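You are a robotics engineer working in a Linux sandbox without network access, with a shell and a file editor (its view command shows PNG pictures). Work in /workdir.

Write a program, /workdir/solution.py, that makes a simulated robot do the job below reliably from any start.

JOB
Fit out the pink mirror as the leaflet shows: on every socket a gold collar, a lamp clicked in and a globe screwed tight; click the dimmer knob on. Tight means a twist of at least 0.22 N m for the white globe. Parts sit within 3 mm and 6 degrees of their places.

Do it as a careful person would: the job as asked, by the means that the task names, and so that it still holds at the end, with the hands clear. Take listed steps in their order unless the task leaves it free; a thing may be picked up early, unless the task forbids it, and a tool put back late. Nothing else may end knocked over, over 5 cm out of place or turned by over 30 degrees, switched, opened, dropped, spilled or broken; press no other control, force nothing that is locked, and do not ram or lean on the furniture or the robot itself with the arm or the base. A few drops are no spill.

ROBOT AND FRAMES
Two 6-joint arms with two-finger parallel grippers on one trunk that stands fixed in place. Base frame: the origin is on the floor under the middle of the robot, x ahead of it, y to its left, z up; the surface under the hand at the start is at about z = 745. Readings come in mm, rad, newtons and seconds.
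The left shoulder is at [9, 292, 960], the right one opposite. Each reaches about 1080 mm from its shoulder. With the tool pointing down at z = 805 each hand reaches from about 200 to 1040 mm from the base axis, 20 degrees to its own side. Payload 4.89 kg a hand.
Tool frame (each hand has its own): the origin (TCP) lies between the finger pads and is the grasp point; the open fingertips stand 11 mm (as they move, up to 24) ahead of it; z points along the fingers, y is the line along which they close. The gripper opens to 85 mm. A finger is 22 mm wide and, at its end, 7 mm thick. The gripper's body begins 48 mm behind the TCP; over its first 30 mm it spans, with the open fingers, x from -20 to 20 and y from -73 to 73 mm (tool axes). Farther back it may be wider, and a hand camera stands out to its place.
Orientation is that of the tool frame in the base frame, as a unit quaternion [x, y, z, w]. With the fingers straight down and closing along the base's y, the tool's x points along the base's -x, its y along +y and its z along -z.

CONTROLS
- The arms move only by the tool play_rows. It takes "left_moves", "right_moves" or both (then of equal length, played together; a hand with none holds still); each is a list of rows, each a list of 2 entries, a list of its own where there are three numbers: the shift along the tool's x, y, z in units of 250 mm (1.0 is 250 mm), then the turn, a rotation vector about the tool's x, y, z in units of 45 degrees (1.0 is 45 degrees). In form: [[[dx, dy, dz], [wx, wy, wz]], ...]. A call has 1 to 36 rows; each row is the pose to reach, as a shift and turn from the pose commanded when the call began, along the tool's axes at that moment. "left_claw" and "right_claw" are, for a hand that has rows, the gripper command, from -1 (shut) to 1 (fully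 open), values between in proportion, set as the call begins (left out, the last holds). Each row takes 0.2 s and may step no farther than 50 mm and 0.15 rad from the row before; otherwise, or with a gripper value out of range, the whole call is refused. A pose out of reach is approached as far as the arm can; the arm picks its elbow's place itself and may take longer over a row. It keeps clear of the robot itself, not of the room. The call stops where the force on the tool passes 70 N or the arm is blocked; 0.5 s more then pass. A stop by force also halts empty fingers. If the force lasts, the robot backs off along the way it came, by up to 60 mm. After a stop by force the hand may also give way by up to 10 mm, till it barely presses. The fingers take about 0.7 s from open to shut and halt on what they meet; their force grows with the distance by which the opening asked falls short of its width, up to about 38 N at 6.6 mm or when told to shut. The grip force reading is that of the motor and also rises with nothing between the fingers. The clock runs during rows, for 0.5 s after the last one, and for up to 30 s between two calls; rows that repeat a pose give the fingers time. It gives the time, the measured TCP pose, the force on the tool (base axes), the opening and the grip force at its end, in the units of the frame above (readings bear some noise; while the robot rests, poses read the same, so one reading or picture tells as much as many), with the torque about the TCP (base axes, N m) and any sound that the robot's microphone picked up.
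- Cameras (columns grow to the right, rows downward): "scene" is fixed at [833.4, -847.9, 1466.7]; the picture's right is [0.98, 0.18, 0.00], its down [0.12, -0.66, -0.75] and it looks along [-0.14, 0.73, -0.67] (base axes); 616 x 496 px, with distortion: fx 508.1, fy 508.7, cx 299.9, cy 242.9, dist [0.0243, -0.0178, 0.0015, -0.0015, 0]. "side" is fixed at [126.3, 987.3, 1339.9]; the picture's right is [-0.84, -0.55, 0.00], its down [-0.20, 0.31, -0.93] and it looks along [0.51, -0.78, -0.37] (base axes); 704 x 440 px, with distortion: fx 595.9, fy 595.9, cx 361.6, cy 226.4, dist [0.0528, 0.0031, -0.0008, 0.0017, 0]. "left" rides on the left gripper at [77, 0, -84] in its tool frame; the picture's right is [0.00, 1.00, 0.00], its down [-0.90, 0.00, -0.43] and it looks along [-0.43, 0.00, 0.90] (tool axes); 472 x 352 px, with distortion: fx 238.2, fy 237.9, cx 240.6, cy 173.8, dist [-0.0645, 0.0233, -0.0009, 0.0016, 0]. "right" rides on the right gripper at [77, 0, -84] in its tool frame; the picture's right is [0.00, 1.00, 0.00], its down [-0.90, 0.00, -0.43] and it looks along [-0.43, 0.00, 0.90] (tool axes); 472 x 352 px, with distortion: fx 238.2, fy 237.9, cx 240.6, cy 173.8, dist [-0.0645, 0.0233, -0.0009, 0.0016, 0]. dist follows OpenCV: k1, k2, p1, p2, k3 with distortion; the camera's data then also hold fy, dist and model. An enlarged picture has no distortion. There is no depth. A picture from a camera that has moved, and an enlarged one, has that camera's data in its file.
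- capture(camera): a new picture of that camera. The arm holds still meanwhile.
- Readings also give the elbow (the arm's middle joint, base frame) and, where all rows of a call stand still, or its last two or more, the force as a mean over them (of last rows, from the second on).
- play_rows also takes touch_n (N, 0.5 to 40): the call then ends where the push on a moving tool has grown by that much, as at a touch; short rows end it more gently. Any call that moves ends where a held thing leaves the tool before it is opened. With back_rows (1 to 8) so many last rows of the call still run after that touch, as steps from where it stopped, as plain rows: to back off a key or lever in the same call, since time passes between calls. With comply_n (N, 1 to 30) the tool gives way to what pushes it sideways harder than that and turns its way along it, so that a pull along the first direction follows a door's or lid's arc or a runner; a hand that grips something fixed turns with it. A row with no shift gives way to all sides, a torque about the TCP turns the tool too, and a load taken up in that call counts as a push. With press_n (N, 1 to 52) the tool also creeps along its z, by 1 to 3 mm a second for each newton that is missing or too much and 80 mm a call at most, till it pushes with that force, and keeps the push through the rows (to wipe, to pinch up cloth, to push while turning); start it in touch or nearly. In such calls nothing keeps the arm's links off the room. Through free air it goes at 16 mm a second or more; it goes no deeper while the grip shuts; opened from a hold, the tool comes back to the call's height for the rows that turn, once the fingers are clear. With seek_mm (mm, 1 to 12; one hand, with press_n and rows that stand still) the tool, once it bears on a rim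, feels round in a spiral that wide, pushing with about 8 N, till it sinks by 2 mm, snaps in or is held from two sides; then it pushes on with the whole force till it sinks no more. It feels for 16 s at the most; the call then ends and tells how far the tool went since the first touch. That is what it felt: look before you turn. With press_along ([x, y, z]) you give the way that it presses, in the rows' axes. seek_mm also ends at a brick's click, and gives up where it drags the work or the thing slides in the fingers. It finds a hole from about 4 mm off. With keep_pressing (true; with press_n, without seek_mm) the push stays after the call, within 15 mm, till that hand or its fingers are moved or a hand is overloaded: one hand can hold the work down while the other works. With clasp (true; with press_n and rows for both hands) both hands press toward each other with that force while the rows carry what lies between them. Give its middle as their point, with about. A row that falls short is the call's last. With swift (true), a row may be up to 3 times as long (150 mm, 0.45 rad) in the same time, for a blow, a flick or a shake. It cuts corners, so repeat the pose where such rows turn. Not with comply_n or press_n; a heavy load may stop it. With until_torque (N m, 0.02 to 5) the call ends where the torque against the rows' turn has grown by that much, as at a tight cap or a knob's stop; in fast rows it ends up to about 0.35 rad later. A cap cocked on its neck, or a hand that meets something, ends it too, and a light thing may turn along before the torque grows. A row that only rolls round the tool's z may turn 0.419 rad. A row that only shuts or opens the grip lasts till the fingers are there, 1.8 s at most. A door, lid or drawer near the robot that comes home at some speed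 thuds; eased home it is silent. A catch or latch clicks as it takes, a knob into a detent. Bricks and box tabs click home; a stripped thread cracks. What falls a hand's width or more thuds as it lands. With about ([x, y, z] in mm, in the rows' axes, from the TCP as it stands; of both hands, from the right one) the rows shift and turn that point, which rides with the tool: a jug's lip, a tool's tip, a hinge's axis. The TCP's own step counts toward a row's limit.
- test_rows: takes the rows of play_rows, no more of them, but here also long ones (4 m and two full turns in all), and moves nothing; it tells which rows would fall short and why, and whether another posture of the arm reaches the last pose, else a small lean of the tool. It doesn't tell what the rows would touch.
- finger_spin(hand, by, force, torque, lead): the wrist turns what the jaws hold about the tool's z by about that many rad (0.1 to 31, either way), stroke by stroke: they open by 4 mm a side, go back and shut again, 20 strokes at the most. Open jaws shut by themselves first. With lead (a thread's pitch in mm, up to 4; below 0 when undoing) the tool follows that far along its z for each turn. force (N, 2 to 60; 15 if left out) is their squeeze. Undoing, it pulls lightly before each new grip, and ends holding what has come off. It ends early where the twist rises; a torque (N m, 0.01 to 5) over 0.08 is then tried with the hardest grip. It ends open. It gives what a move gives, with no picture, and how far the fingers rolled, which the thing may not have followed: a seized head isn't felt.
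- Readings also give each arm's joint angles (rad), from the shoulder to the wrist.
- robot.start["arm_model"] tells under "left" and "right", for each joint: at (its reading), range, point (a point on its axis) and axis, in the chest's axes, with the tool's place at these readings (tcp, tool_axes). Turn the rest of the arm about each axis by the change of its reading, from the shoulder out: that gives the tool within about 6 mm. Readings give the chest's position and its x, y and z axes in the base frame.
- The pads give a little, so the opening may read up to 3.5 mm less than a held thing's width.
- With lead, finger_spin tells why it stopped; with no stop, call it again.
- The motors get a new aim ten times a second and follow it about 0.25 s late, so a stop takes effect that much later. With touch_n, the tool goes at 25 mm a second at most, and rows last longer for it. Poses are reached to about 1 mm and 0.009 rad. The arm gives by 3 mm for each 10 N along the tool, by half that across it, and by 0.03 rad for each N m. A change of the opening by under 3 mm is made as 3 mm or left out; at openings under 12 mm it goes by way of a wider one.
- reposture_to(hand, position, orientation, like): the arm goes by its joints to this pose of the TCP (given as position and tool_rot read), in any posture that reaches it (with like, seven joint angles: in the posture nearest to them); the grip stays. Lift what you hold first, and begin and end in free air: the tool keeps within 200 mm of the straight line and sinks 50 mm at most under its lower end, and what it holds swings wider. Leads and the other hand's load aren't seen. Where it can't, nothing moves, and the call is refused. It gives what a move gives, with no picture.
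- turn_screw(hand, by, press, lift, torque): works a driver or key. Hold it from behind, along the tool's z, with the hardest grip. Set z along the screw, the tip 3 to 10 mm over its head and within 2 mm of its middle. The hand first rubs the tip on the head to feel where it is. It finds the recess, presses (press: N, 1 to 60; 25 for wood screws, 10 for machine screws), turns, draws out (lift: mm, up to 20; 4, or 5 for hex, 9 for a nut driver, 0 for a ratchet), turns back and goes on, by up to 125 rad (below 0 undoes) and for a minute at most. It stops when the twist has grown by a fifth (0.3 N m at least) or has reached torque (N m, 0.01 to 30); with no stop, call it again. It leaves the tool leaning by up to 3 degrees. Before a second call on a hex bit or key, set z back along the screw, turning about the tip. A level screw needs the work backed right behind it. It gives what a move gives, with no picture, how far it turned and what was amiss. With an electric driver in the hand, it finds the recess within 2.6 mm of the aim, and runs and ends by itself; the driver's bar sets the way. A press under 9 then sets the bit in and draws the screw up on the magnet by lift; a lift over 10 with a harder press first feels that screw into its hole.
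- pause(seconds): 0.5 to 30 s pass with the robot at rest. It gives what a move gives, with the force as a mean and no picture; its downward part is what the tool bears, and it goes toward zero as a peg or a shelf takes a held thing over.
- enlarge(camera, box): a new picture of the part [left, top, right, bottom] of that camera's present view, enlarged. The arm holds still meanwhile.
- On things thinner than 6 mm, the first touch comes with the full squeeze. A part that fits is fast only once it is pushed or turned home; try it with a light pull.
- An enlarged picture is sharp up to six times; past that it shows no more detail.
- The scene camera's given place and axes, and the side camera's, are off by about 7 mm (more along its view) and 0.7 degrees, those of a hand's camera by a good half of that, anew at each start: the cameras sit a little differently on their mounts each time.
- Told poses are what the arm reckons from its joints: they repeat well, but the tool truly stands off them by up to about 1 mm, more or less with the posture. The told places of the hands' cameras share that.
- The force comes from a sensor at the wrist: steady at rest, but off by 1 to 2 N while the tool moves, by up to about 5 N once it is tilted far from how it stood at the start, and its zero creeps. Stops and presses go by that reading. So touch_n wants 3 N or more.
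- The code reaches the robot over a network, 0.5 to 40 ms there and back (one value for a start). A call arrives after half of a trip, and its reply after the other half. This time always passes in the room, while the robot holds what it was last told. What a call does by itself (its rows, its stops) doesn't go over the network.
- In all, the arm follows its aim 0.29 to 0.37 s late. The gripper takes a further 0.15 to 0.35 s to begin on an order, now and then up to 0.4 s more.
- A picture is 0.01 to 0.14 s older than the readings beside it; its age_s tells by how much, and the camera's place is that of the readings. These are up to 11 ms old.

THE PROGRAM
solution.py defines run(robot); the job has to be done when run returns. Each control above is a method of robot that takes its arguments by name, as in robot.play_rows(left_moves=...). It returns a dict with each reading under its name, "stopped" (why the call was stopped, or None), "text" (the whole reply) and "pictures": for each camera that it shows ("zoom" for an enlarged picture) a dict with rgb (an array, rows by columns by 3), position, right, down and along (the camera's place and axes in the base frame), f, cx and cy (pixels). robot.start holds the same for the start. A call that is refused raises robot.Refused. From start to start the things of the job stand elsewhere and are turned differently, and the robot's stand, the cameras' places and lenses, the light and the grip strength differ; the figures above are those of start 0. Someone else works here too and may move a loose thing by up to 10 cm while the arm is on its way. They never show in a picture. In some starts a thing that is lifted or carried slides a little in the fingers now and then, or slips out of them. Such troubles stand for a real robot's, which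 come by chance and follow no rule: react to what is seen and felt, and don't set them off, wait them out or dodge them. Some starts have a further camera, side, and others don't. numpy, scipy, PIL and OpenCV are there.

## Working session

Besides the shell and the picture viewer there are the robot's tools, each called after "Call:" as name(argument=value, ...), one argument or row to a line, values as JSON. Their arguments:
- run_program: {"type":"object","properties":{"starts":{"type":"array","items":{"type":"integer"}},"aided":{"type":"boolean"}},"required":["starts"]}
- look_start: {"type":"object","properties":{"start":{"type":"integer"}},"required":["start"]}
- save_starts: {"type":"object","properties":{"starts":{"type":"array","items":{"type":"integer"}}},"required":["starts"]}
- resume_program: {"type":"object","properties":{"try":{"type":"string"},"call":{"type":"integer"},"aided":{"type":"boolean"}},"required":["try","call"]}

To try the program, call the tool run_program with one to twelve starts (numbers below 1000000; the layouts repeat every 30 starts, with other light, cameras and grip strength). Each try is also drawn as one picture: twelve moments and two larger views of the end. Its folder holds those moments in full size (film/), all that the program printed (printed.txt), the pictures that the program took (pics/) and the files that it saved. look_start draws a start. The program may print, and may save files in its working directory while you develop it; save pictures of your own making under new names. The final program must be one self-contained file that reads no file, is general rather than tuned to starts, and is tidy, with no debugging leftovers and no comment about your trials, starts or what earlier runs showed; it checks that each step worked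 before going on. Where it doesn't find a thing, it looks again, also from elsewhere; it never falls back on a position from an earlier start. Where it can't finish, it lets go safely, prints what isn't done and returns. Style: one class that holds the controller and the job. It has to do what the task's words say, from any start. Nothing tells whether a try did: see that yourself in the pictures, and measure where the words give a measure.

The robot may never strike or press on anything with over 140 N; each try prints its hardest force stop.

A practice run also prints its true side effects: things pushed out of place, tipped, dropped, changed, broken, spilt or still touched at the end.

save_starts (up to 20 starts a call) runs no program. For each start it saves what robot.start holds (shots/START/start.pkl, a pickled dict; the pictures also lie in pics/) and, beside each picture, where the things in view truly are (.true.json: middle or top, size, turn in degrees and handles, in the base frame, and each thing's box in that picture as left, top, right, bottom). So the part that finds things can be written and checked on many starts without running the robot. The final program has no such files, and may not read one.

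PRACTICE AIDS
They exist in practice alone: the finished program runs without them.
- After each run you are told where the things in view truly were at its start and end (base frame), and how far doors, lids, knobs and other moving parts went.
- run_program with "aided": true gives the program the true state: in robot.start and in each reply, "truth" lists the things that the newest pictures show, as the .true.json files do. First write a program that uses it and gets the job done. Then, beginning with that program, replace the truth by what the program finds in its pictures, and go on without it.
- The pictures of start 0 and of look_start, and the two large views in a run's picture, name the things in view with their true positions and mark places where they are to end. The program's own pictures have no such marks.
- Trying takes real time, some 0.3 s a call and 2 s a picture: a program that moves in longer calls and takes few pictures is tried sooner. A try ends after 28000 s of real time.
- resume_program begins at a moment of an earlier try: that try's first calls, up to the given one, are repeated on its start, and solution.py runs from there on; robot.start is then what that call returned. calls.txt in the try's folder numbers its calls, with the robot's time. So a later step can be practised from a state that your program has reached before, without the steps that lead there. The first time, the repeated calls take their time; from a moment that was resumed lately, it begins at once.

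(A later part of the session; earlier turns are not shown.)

View /workdir/v/a.png

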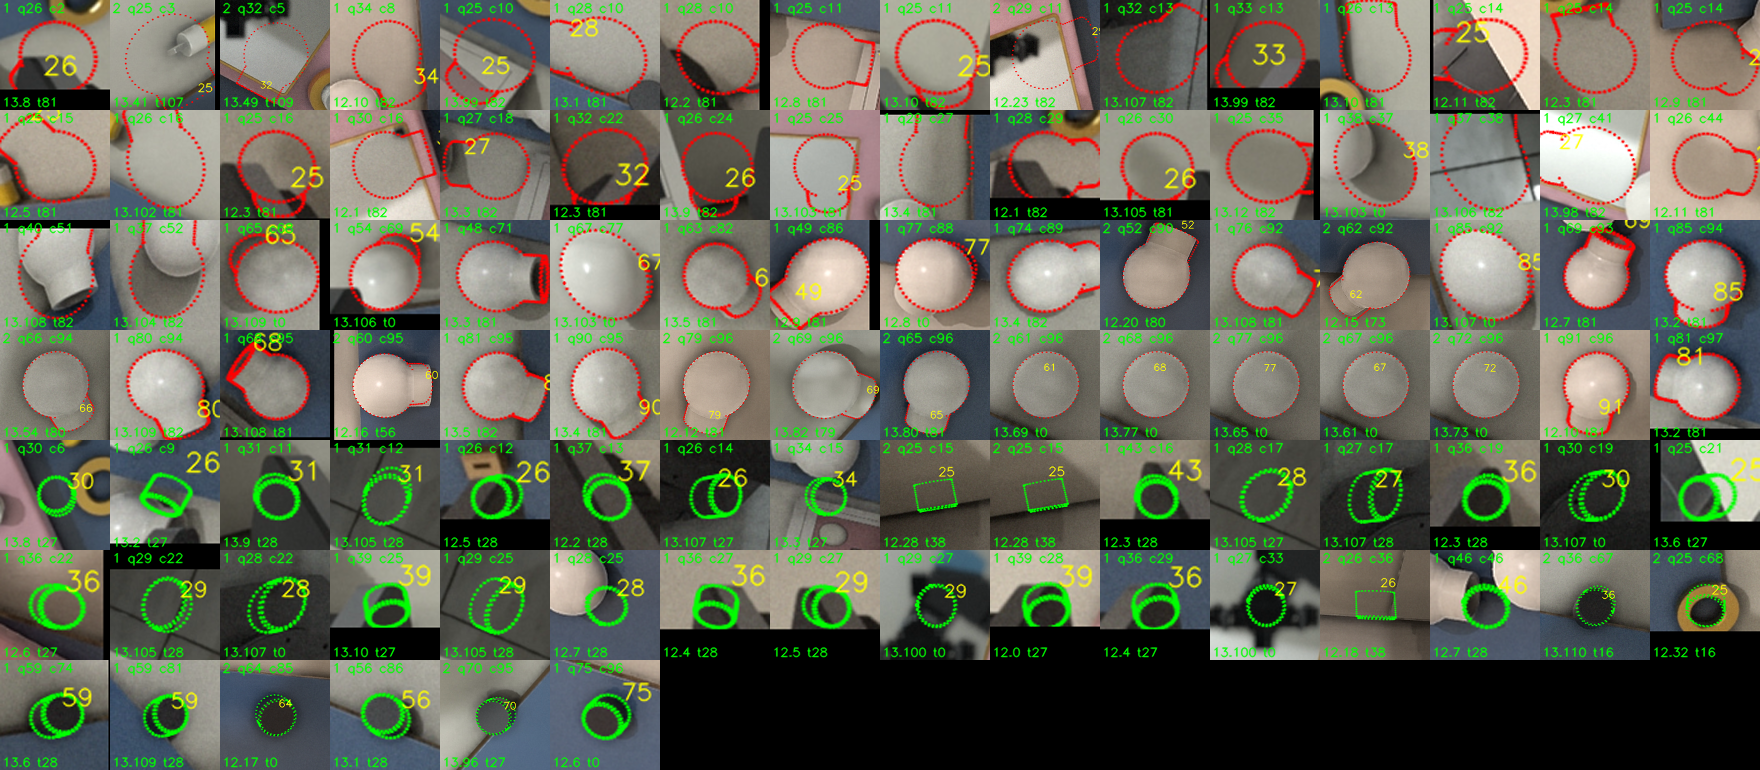

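```bash
cd /workdir; ls; wc -l src/*
```

```text
__pycache__
base_explore.py
build.py
dv.py
fix0_left.npy
fix0_right.npy
gb.pkl
mont.py
pics
runs
shots
solution.py
src
st.py
start0
t_all.py
t_det.py
t_det0.py
t_show.py
tr.py
v
x_base.py
x_cal.py
x_exp.py
x_m1.py
x_vis.py
  506 src/a_head.py
  447 src/b_job.py
  496 src/b_work.py
    4 src/c_run.py
    3 src/d_a.py
   23 src/d_survey.py
   73 src/dev.py
 1552 total
```

```bash
cd /workdir; cat src/a_head.py
```

```text
"""Fit out the pink vanity mirror: six collars, six lamps, six globes, then the knob.

Things are found by fitting their known outlines to pictures from the hand cameras. A part that
stands is picked from above and fitted by the same hand. One that lies is picked by one hand and
passed to the other, which then holds it along its axis. One that is out of reach, or lies
awkwardly, is first set down on a free spot. Lengths are in mm and angles in rad.
"""
from functools import lru_cache
from types import SimpleNamespace as Record

import cv2
import numpy as np
from scipy import ndimage
from scipy.optimize import least_squares
from scipy.spatial.transform import Rotation

HANDS = ("left", "right")
OTHER = {"left": "right", "right": "left"}
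SIDE = {"left": 1.0, "right": -1.0}
UP = np.array([0.0, 0.0, 1.0])

# Heights over the top of the mat.
TABLE, FACE, SOCKET_TOP, TRAVEL = -9.0, 30.0, 50.0, 156.0
# In the mirror's axes: the tops of the six sockets and of the dimmer's shaft.
POSTS = np.array([(x, y, SOCKET_TOP) for x in (78, 0, -78) for y in (115, -115)] + [(-85, 0, 42)])
PLACES = {"collar": range(6), "lamp": range(6), "globe": range(6), "knob": [6]}
# The height of each part's origin when it is just clear of its place, and when it is home.
CLEAR = {"collar": 54.0, "lamp": 61.0, "globe": 82.0, "knob": 46.0}
HOME = {"collar": 30.0, "lamp": 50.0, "globe": 39.3, "knob": 31.0}
PITCH = 2.0  # of the globes' thread
TIGHT = 0.35  # N m, safely over the 0.22 that is asked for
WRIST = 2.9  # how far the wrist is rolled to either side


# ---------------------------------------------------------------- geometry

def unit(v):
    v = np.asarray(v, float)
    return v / np.maximum(np.linalg.norm(v, axis=-1, keepdims=True), 1e-9)


def rot(vector):
    return Rotation.from_rotvec(vector).as_matrix()


def rotvec(matrix):
    return Rotation.from_matrix(matrix).as_rotvec()


def angle(a, b):
    return np.arccos(np.clip(unit(a) @ unit(b), -1, 1))


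def swing(a, b):
    """The shortest rotation vector that takes direction a to direction b."""
    return unit(np.cross(a, b)) * angle(a, b)


def frame(z, x):
    """Axes with this z, and with x as near to the given one as can be."""
    z = unit(z)
    y = unit(np.cross(z, x))
    return np.column_stack([np.cross(y, z), y, z])


def heading(yaw):
    return np.stack([np.cos(yaw), np.sin(yaw), 0 * yaw], -1)


def bearing(v):
    return np.arctan2(v[1], v[0])


def apart(a, b):
    """Distance as seen from above."""
    return np.linalg.norm(np.asarray(a)[..., :2] - np.asarray(b)[..., :2], axis=-1)


def turns(count):
    return np.arange(count) * 2 * np.pi / count


def spin(by):
    return rot(UP * by)


def circle(radius, height, count):
    return heading(turns(count)) * radius + UP * height


def lattice(xs, ys, z=0.0):
    x, y = np.meshgrid(xs, ys, indexing="ij")
    return np.stack([x, y, np.full(x.shape, z)], -1).astype(float)


def placed(pose, local):
    """A point given in the axes of a pose, in the axes that the pose is given in."""
    return pose.p + local @ pose.R.T


def compose(outer, inner):
    return Record(p=placed(outer, inner.p), R=outer.R @ inner.R)


def relative(outer, pose):
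    return Record(p=(pose.p - outer.p) @ outer.R, R=outer.R.T @ pose.R)


def shifted(pose, by):
    return Record(p=pose.p + by, R=pose.R)


def within(points, plate, margin=0.0):
    """Whether the points lie over a rectangular plate (p, R, half sizes)."""
    local = (points - plate.p) @ plate.R
    return (np.abs(local[..., :2]) < plate.half + margin).all(-1)


# ---------------------------------------------------------------- shapes

def rectangle(x0, x1, y0, y1, z):
    corners = [(x0, y0, z), (x1, y0, z), (x1, y1, z), (x0, y1, z)]
    return list(zip(corners, corners[1:] + corners[:1]))


def model(gap, rings=(), drums=(), ball=None, block=None, lines=(), bore=0.0, **facts):
    """A rigid shape round its z axis, with sample points on its edges.

    rings are (height, radius), drums (bottom, top, radius), ball (height, radius), block
    (bottom, top, half length, half width) and lines pairs of end points.
    """
    lines = list(lines)
    if block:
        low, high, a, b = block
        bottom, top = rectangle(-a, a, -b, b, low), rectangle(-a, a, -b, b, high)
        lines += bottom + top + [(u[0], v[0]) for u, v in zip(bottom, top)]
    points, tangents = [], []
    for height, radius in rings:
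        ring = circle(radius, height, int(2 * np.pi * radius / gap))
        points.append(ring)
        tangents.append(unit(np.cross(UP, ring)))
    for start, end in np.array(lines, float):
        count = int(2 * np.linalg.norm(end - start) / gap) + 1
        points.append(start + np.outer((np.arange(count) + 0.5) / count, end - start))
        tangents.append(np.tile(unit(end - start), (count, 1)))
    walls = [(height, radius, side) for low, high, radius in drums
             for height in np.arange(low + gap / 4, high, gap / 2) for side in (1, -1)]
    return Record(points=np.vstack(points), tangents=np.vstack(tangents), drums=drums, ball=ball,
                  walls=np.reshape(walls, (-1, 3)), block=block, bore=bore, **facts)


def inside(shape, points, slack=0.15):
    x, y, height = np.moveaxis(points, -1, 0)
    radius = np.hypot(x, y)
    hit = np.zeros(height.shape, bool)
    for low, high, outer in shape.drums:
        hit |= ((height > low + slack) & (height < high - slack) & (radius < outer - slack)
                & (radius >= shape.bore))
    if shape.ball:
        hit |= np.hypot(radius, height - shape.ball[0]) < shape.ball[1] - slack
    if shape.block:
        low, high, a, b = shape.block
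        hit |= ((height > low + slack) & (height < high - slack) & (np.abs(x) < a - slack)
                & (np.abs(y) < b - slack))
    return hit


def outline(shape, eyes):
    """Edge points, their tangents and which of them show, for each eye in the shape's axes."""
    height, radius, side = shape.walls.T
    across = np.maximum(np.hypot(eyes[:, :1], eyes[:, 1:2]), radius)
    grazing = heading(np.arctan2(eyes[:, 1:2], eyes[:, :1]) + side * np.arccos(radius / across))
    points = [np.tile(shape.points, (len(eyes), 1, 1)),
              grazing * radius[:, None] + UP * height[:, None]]
    tangents = [np.tile(shape.tangents, (len(eyes), 1, 1)), 0 * grazing + UP]
    if shape.ball:
        centre, radius = UP * shape.ball[0], shape.ball[1]
        sight = eyes[:, None] - centre
        sine = radius / np.linalg.norm(sight, axis=-1, keepdims=True)
        sight = unit(sight)
        u = unit(np.cross(sight, [0.8, 0.55, 0.25]))
        spokes = np.cos(turns(48))[:, None] * u + np.sin(turns(48))[:, None] * np.cross(sight, u)
        points.append(centre + radius * (spokes * np.sqrt(1 - sine ** 2) + sight * sine))
        tangents.append(np.cross(sight, spokes))
    points = np.concatenate(points, 1)
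    steps = np.array([0, 1, 2.5, 5, 8, 12, 18, 26])[:, None]
    sight_lines = points[:, :, None] + unit(eyes[:, None] - points)[:, :, None] * steps
    return points, np.concatenate(tangents, 1), ~inside(shape, sight_lines).any(-1)


# A part's origin is the middle of the face that it sits on. core is the height of the point by
# which it is spotted, spots are points that show its tint, and poses are the ways that it rests
# as (tilt of its axis in degrees, number of headings to try, height of the core). The odd poses
# can only be told from two views.
LAMP_BODY = dict(rings=[(0, 7.5), (10, 7.5), (25.2, 6.8), (27, 5)],
                 drums=[(0, 10, 7.5), (10, 25.2, 6.8)], core=18.0, tint="yellow",
                 spots=np.outer([13, 18, 23], UP))
SHAPES = {
    "collar": model(3.0, rings=[(9, 20.5), (9, 12.7), (0, 20.5)], drums=[(0, 9, 20.5)], bore=11.5,
                    core=6.0, tint="gold", spots=circle(16.5, 9, 10),
                    poses=[(0, 1, 6)], odd_poses=[(20, 8, 7)]),
    "lamp": model(2.0, **LAMP_BODY, poses=[(93, 16, 7), (0, 1, 30)],
                  odd_poses=[(120, 12, 7), (65, 12, 12)]),
    "globe": model(3.0, rings=[(0, 15.3), (0, 11.5)], drums=[(0, 15, 15.3)], ball=(30.5, 22.5),
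                   core=30.5, tint="white", spots=circle(10, 30.5, 6),
                   poses=[(82, 18, 22), (0, 1, 30.5)], odd_poses=[(112, 12, 20), (62, 12, 24)]),
    "knob": model(2.5, rings=[(0, 12.5), (14.8, 12.5), (15.8, 11.5)], drums=[(0, 14.8, 12.5)],
                  core=8.0, tint="black", spots=circle(7, 8, 6),
                  poses=[(0, 1, 8), (28, 12, 9)], odd_poses=[(90, 12, 12.5)]),
    "holder": model(4.0, block=(0, 12, 9, 11), core=10.0, tint="brown",
                    spots=lattice([-7, 7], [-9, 0, 9], 12).reshape(-1, 3), poses=[(0, 4, 10)], odd_poses=[]),
}
BLADED_LAMP = model(2.0, **LAMP_BODY, block=(-8, 0, 5, 1.4))
SOCKET = model(1.5, rings=[(0, 9.8), (-1, 10.7)], drums=[(-8, -1, 10.7)],
               lines=2 * rectangle(-1.92, 1.92, -5.4, 5.4, 0), tint="white", spots=circle(7.5, 0, 8))
SHAFT = model(0.8, rings=[(0, 2), (-1, 3)], drums=[(-11, -1, 3)], tint=None)
GLASS = model(12.0, lines=rectangle(-58, 100, -82, 82, FACE + 2), tint=None)


def skin(shape):
    """Points all over a shape's surface."""
    drums, parts = list(shape.drums), []
    if shape.ball:
        centre, radius = shape.ball
        drums += [(centre + radius * np.cos(a), centre + radius * np.cos(a), radius * np.sin(a))
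                  for a in np.arange(0.05, np.pi, 1.2 / radius)]
    for low, high, radius in drums:
        parts += [circle(radius, height, int(6 * radius) + 1) for height in np.arange(low, high + 0.5)]
        parts += [circle(r, height, int(6 * r) + 1) for height in (low, high) if high > low
                  for r in np.arange(shape.bore, radius)]
    if shape.block:
        _, high, a, b = shape.block
        parts.append(lattice(np.arange(-a, a + 0.5), np.arange(-b, b + 0.5), high).reshape(-1, 3))
    return np.vstack(parts)


SKINS = {kind: skin(shape) for kind, shape in SHAPES.items()}
SKINS["lamp"] = np.vstack([SKINS["lamp"]] + [circle(4, -height, 20) for height in range(9)])
STUMP = skin(Record(drums=[(-1, 0, 11)], bore=0, ball=None, block=None))
STANDING = {"collar": 0.1, "lamp": 0.4, "knob": 0.15}  # seen tilts that mean upright
RADIUS = {"collar": 20.5, "lamp": 7.5, "globe": 22.5, "knob": 12.5, "holder": 10.0}


# ---------------------------------------------------------------- grips

def fingertip(width):
    """How far the fingertips stand ahead of the TCP at this opening."""
    return np.interp(width, [15, 30, 45, 60, 85], [24.3, 23.6, 22.1, 19.0, 10.9])


@lru_cache(maxsize=None)
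def hand_outline(width, opening):
    """Points on the side of the hand that leads, as it shuts from an opening to a width."""
    tip, pad = fingertip(width), np.linspace(-11, 11, 7)
    finger = [lattice(pad, np.linspace(width / 2 + 1, opening / 2 + 7.5, 6), tip),
              lattice(pad, opening / 2 + np.array([4, 10.5, 14]), fingertip(opening) - 5),
              lattice([-11, 11], opening / 2 + np.array([0, 7, 14]), tip - 20),
              lattice([-14, 0, 14], opening / 2 + np.array([18, 25, 33]), tip - 40),
              lattice([-20, 0, 20], [0, 20, 40, 60, 73], -48),
              lattice([-58, 60, 80, 105], [0, 24], -60),
              lattice([-60, 0, 60], [0, 60], -150)]
    half = np.vstack([points.reshape(-1, 3) for points in finger])
    return np.vstack([half, half * [1, -1, 1]])


def ways_to_grip(kind, axis):
    """Every grip worth weighing for a part whose axis points this way.

    A grip's use is "fit" if the part can go onto the mirror as held, "pass" if the other hand can
    take it over along its axis, and "shift" if it only serves to move the part elsewhere. Its
    offset leads from the part's origin to the TCP.
    """
    grips = []

    def add(use, R, point, width, depths, cost):
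        lean = np.degrees(angle(R[:, 2], -UP))
        for shallower, depth in enumerate(depths):
            for play, tightness in ((13, 0), (6, 2)):
                grips.append(Record(use=use, R=R, width=width, opening=width + play,
                                    offset=point + R[:, 2] * (depth - fingertip(width)),
                                    cost=cost + 0.06 * lean + 1.5 * shallower + tightness))

    leans = [rot([0, lean, 0]) for lean in np.radians([0, 12, -12, 24, -24, 36, -36])]
    if axis[2] > 0.75:
        width, depths = {"collar": (41, (-1.3, -3, -4.5)), "knob": (25, (-3, -6, -9)),
                         "lamp": (13.5, (-13,)), "globe": (44, (-17.8,))}[kind]
        for direction in heading(turns(24)):
            add("fit", frame(-axis, direction), 0 * axis, width, depths, 0)
            for lean in leans[:5]:
                R = frame(-UP, direction) @ lean
                if abs(R[:, 1] @ axis) < 0.15 and kind != "lamp":
                    add("shift", R, axis * max(0, -depths[0] - 3), width,
                        [depth + max(0, -depths[0] - 3) for depth in depths], 1)
        return grips
    width, depths, heights, skews = {
        "collar": (41, (8, 4), (4.5,), (0,)), "knob": (25, (10, 6), (-5, 8), (0,)),
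        "lamp": (15, (6.2, 4.2, 2.2), (0, 6, 12, 20, 27, -5), (0, 10, -10)),
        "globe": (44, (14, 9, 5), (30.5,), (0, 12, -12, 24, -24, 35, -35))}[kind]
    for skew in skews:
        for way in (-1, 1):
            for lean in leans:
                R = spin(np.radians(skew)) @ frame(-UP, way * axis) @ lean
                spread = np.degrees(angle(R[:, 2], -axis))
                for height in heights:
                    passes = way < 0 and height == heights[0] and 80 < spread < 122 and abs(skew) < 30
                    add("pass" if passes and kind != "collar" else "shift", R, axis * height, width,
                        depths, 0.06 * abs(skew) + 0.08 * abs(spread - 94))
    if kind == "lamp" and abs(axis[2]) < 0.3:
        for way in (-1, 1):
            R = frame(-UP, way * np.cross(UP, axis))
            for aside in (0, 6, -6):
                add("shift", R, axis * 9.5 + R[:, 0] * aside, 35, depths[:2], 3 + abs(aside) / 6)
    return grips


# ---------------------------------------------------------------- pictures

def place_camera(picture, mount):
    """The camera of a picture, corrected for how it sits on its mount (shift and turn)."""
    u, _, vt = np.linalg.svd(np.column_stack([picture[k] for k in ("right", "down", "along")]))
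    return Record(eye=np.asarray(picture["position"]) + u @ vt @ mount[:3],
                  axes=u @ vt @ rot(mount[3:]), focus=picture["f"],
                  centre=np.array([picture["cx"], picture["cy"]]), picture=picture)


def table_colour(picture):
    """The colour of the plain, light surfaces that fill most of a wide picture."""
    rgb = picture["rgb"].reshape(-1, 3) + 1.0
    light = rgb[rgb.sum(1) > np.median(rgb.sum(1))]
    return np.median(light / light[:, 1:2], 0) * np.median(light[:, 1])


def develop(view, white):
    """Add to a view the masks of its tints and its edge field (doubled-angle gradient)."""
    blur = np.interp(view.focus, [400, 1400], [0.9, 1.3])
    rgb = cv2.GaussianBlur((view.picture["rgb"] / white).astype(np.float32), (0, 0), blur)
    total = rgb.sum(-1) + 0.1
    red, yellow = (rgb[..., 0] - rgb[..., 1]) / total, (rgb[..., 1] - rgb[..., 2]) / total
    grey = (np.abs(red) < 0.04) & (np.abs(yellow) < 0.045)
    view.tints = {name: mask.astype(np.float32) for name, mask in dict(
        gold=(yellow > 0.12) | ((yellow > 0.04) & (total > 3.8)), yellow=yellow > 0.19,
        brown=(yellow > 0.04) & (yellow < 0.15) & (red > 0.03) & (total < 3.8),
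        pink=(red > 0.05) & (yellow < 0.03), blue=red + yellow < -0.08,
        white=grey & (total > 1.2), black=(red + yellow > -0.1) & (yellow < 0.05) & (red < 0.04) & (total < 1.7),
    ).items()}
    gx, gy = (cv2.Sobel(np.sqrt(rgb), cv2.CV_32F, *order) for order in ((1, 0), (0, 1)))
    noise = 8 * np.median((gx * gx + gy * gy).sum(-1)) + 0.003
    view.edges = np.dstack([(gx * gx - gy * gy).sum(-1), (2 * gx * gy).sum(-1)]) / noise
    view.size = np.array(rgb.shape[1::-1])
    view.clear = np.pad(np.ones(view.size[::-1] - 6, np.uint8), 3)
    return view


def project(view, points):
    local = (points - view.eye) @ view.axes
    return local[..., :2] / np.maximum(local[..., 2:], 1.0) * view.focus + view.centre


def sample(image, pixels, kind=cv2.INTER_LINEAR):
    grid = pixels.reshape(len(pixels), -1, 2).astype(np.float32)
    return cv2.remap(image, grid, None, kind).reshape(pixels.shape[:-1] + image.shape[2:])


def shows(view, points):
    """Whether the points lie in the picture and not behind a finger."""
    return sample(view.clear, project(view, points), cv2.INTER_NEAREST) > 0


def mask_finger(view, tool, width, side):
    """Rule out the part of a view that a finger covers."""
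    corners = placed(tool, np.array([(x, side * (width / 2 + y), fingertip(width) + z) for x in (-11.5, 11.5)
                                     for y, z in ((-0.7, 0.5), (8, 0.5), (15, -6), (-0.7, -50), (15, -50))]))
    if ((corners - view.eye) @ view.axes[:, 2] > 20).all():
        cv2.fillConvexPoly(view.clear, cv2.convexHull(project(view, corners).astype(np.int32)), 0)


def edge_evidence(view, pixels, along, kind=cv2.INTER_LINEAR):
    """0 to 1: how clearly an edge runs through the pixels in the direction along."""
    field = sample(view.edges, pixels, kind)
    x, y = np.moveaxis(unit(along), -1, 0)
    energy = 2 * (field[..., 0] * (y * y - x * x) - field[..., 1] * 2 * x * y)
    energy = np.maximum(energy - np.hypot(field[..., 0], field[..., 1]), 0)
    return energy / (energy + 1)


def roundness(view, centres, radius):
    """How much of the outline of a ball at each centre the picture shows."""
    sight = unit(centres - view.eye)[:, :, None]
    u = unit(np.cross(sight, [1, 0, 0]))
    spokes = np.cos(turns(20))[:, None] * u + np.sin(turns(20))[:, None] * np.cross(sight, u)
    rim = centres[:, :, None] + spokes * radius
    along = project(view, rim + np.cross(sight, spokes)) - project(view, rim)
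    return np.max([edge_evidence(view, project(view, rim + spokes * slack), along)
                   for slack in (-1.2, 0, 1.2)], 0).mean(-1)


FLAT = (0.02, 0.02, 1e4, 1e7, 1e7, 2)  # a hold that keeps a thing level and at its height


def fit(shape, views, p, R, reaches, hold=(0.02, 0.02, 0.02, 2, 2, 2)):
    """Pull guessed poses onto the pictures' edges and return the best, with its quality (0 to 1).

    reaches are the search widths of the rounds; hold is how stiffly each guess keeps its place
    along and about x, y and z.
    """
    p, R = np.reshape(p, (-1, 3)), np.reshape(R, (-1, 3, 3))
    moved = np.zeros((len(p), 6))
    for reach in reaches:
        pixel = min(np.linalg.norm(p[0] - view.eye) / view.focus for view in views)
        reach = max(reach, 2 * pixel)
        steps = np.linspace(-reach, reach, 2 * int(np.clip(reach / pixel, 7, 20)) + 1)
        jacobian, peaks, seen = [], [], []
        for view in views:
            local, tangent, visible = outline(shape, np.einsum("bij,bi->bj", R, view.eye - p))
            arm, tangent = local @ R.transpose(0, 2, 1), tangent @ R.transpose(0, 2, 1)
            points = arm + p[:, None]
            normal = unit(np.cross(tangent, points - view.eye))
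            pixels = project(view, points)[:, :, None]
            along = project(view, points + tangent)[:, :, None] - pixels
            across = project(view, points + normal)[:, :, None] - pixels
            evidence = edge_evidence(view, pixels + across * steps[:, None], along, cv2.INTER_CUBIC)
            middle = evidence[..., 1:-1]
            crest = (middle >= evidence[..., :-2]) & (middle > evidence[..., 2:])
            seen.append(visible & shows(view, points))
            peaks.append(middle * crest * seen[-1][..., None])
            jacobian.append(np.concatenate([normal, np.cross(arm, normal)], -1))
        jacobian, peaks, seen = (np.concatenate(each, 1) for each in (jacobian, peaks, seen))
        change = np.zeros((len(p), 6, 1))
        for width in (0.6, 0.45, 0.35, 0.3):
            pull = peaks * np.exp(-0.5 * ((steps[1:-1] - jacobian @ change) / (width * reach)) ** 2)
            target = (pull @ steps[1:-1] / (pull.sum(-1) + 1e-6))[..., None]
            weighted = (jacobian * pull.max(-1, keepdims=True)).transpose(0, 2, 1)
            change = np.linalg.solve(weighted @ jacobian + np.diag(hold),
                                     weighted @ target - (moved * hold)[..., None])
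        moved = moved + change[..., 0]
        p, R = p + change[:, :3, 0], rot(change[:, 3:, 0]) @ R
        quality = pull.max(-1).sum(1) / np.maximum(seen.sum(1), 20)
        tint = np.ones(len(p))
        if shape.tint:
            spots = p[:, None] + shape.spots @ R.transpose(0, 2, 1)
            tint = mosaic(views, spots, shape.tint).mean(1)
        quality = quality * np.minimum(1, 0.2 + tint)
        best = np.argsort(-(quality - 0.25) * seen.sum(1))[:len(p) // 3 + 1]
        p, R, moved, quality = p[best], R[best], moved[best], quality[best]
    return Record(p=p[0], R=R[0], quality=quality[0])


def closure(shape, views, pose):
    """How well the weaker sides of a fitted outline show, from 0 to 1."""
    sums, counts = np.zeros(8), np.zeros(8)
    for view in views:
        local, tangent, visible = (each[0] for each in outline(shape, (view.eye - pose.p)[None] @ pose.R))
        points, tangent = placed(pose, local), tangent @ pose.R.T
        pixels, keep = project(view, points), visible & shows(view, points)
        along = project(view, points + tangent) - pixels
        evidence = np.max([edge_evidence(view, pixels + unit(along[:, ::-1] * [1, -1]) * slack, along)
                           for slack in (-1, 0, 1)], 0)
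        sectors = (bearing((pixels - project(view, placed(pose, UP * shape.core))).T) * 4 / np.pi % 8).astype(int)
        sums += np.bincount(sectors[keep], evidence[keep], 8)
        counts += np.bincount(sectors[keep], minlength=8)
    return np.sort(sums / np.maximum(counts, 1))[1:5].mean()


def scatter(pose, shifts, rotations=((0, 0, 0),)):
    """Guesses round a pose: every shift with every turn."""
    return (np.repeat(pose.p + np.reshape(shifts, (-1, 3)), len(rotations), 0),
            np.tile(rot(rotations) @ pose.R, (np.size(shifts) // 3, 1, 1)))


def square(half, count):
    return lattice(*[np.linspace(-half, half, count)] * 2)


def mosaic(views, ground, tint):
    """The share of the views in which each point of the ground has this tint."""
    return (sum(sample(view.tints[tint], project(view, ground)) * shows(view, ground) for view in views)
            / np.maximum(sum(shows(view, ground) for view in views), 1)).astype(np.float32)


def guesses(shape, poses, locate):
    """Guesses for these ways to rest; locate gives the core's place from its height."""
    places, axes = [], []
    for tilt, count, height in poses:
        for yaw in turns(count) / (2 if shape.block else 1):
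            axes.append(spin(yaw) @ rot([0, np.radians(tilt), 0]))
            places.append(locate(height) - axes[-1][:, 2] * shape.core)
    return np.array(places), np.array(axes)


def spot(kind, view, ground, step):
    """Points of a lattice over the ground at which a thing of this kind seems to lie."""
    shape = SHAPES[kind]
    points = ground + UP * shape.poses[0][2]
    tint = mosaic([view], points, shape.tint)
    radius = apart(lattice(*[np.arange(-12, 13) * step] * 2), UP)
    inner, outer, needed = {"collar": (12, 20, 0.55), "lamp": (0, 5.5, 0.6), "globe": (0, 16, 0.8),
                            "knob": (0, 10, 0.8), "holder": (0, 9, 0.55)}[kind]
    patch = (radius >= inner) & (radius <= outer)
    response = cv2.filter2D(tint, -1, patch / patch.sum(), borderType=cv2.BORDER_CONSTANT)
    likely = response > needed
    if kind == "globe":
        response = roundness(view, points, shape.ball[1])
        likely &= response > 0.3
    response = ndimage.gaussian_filter(response, 0.6 if kind == "globe" else 1.5)
    peaks = likely & (response == ndimage.maximum_filter(response, int(1.6 * outer / step) | 1))
    return points[peaks][np.argsort(-response[peaks])]
```

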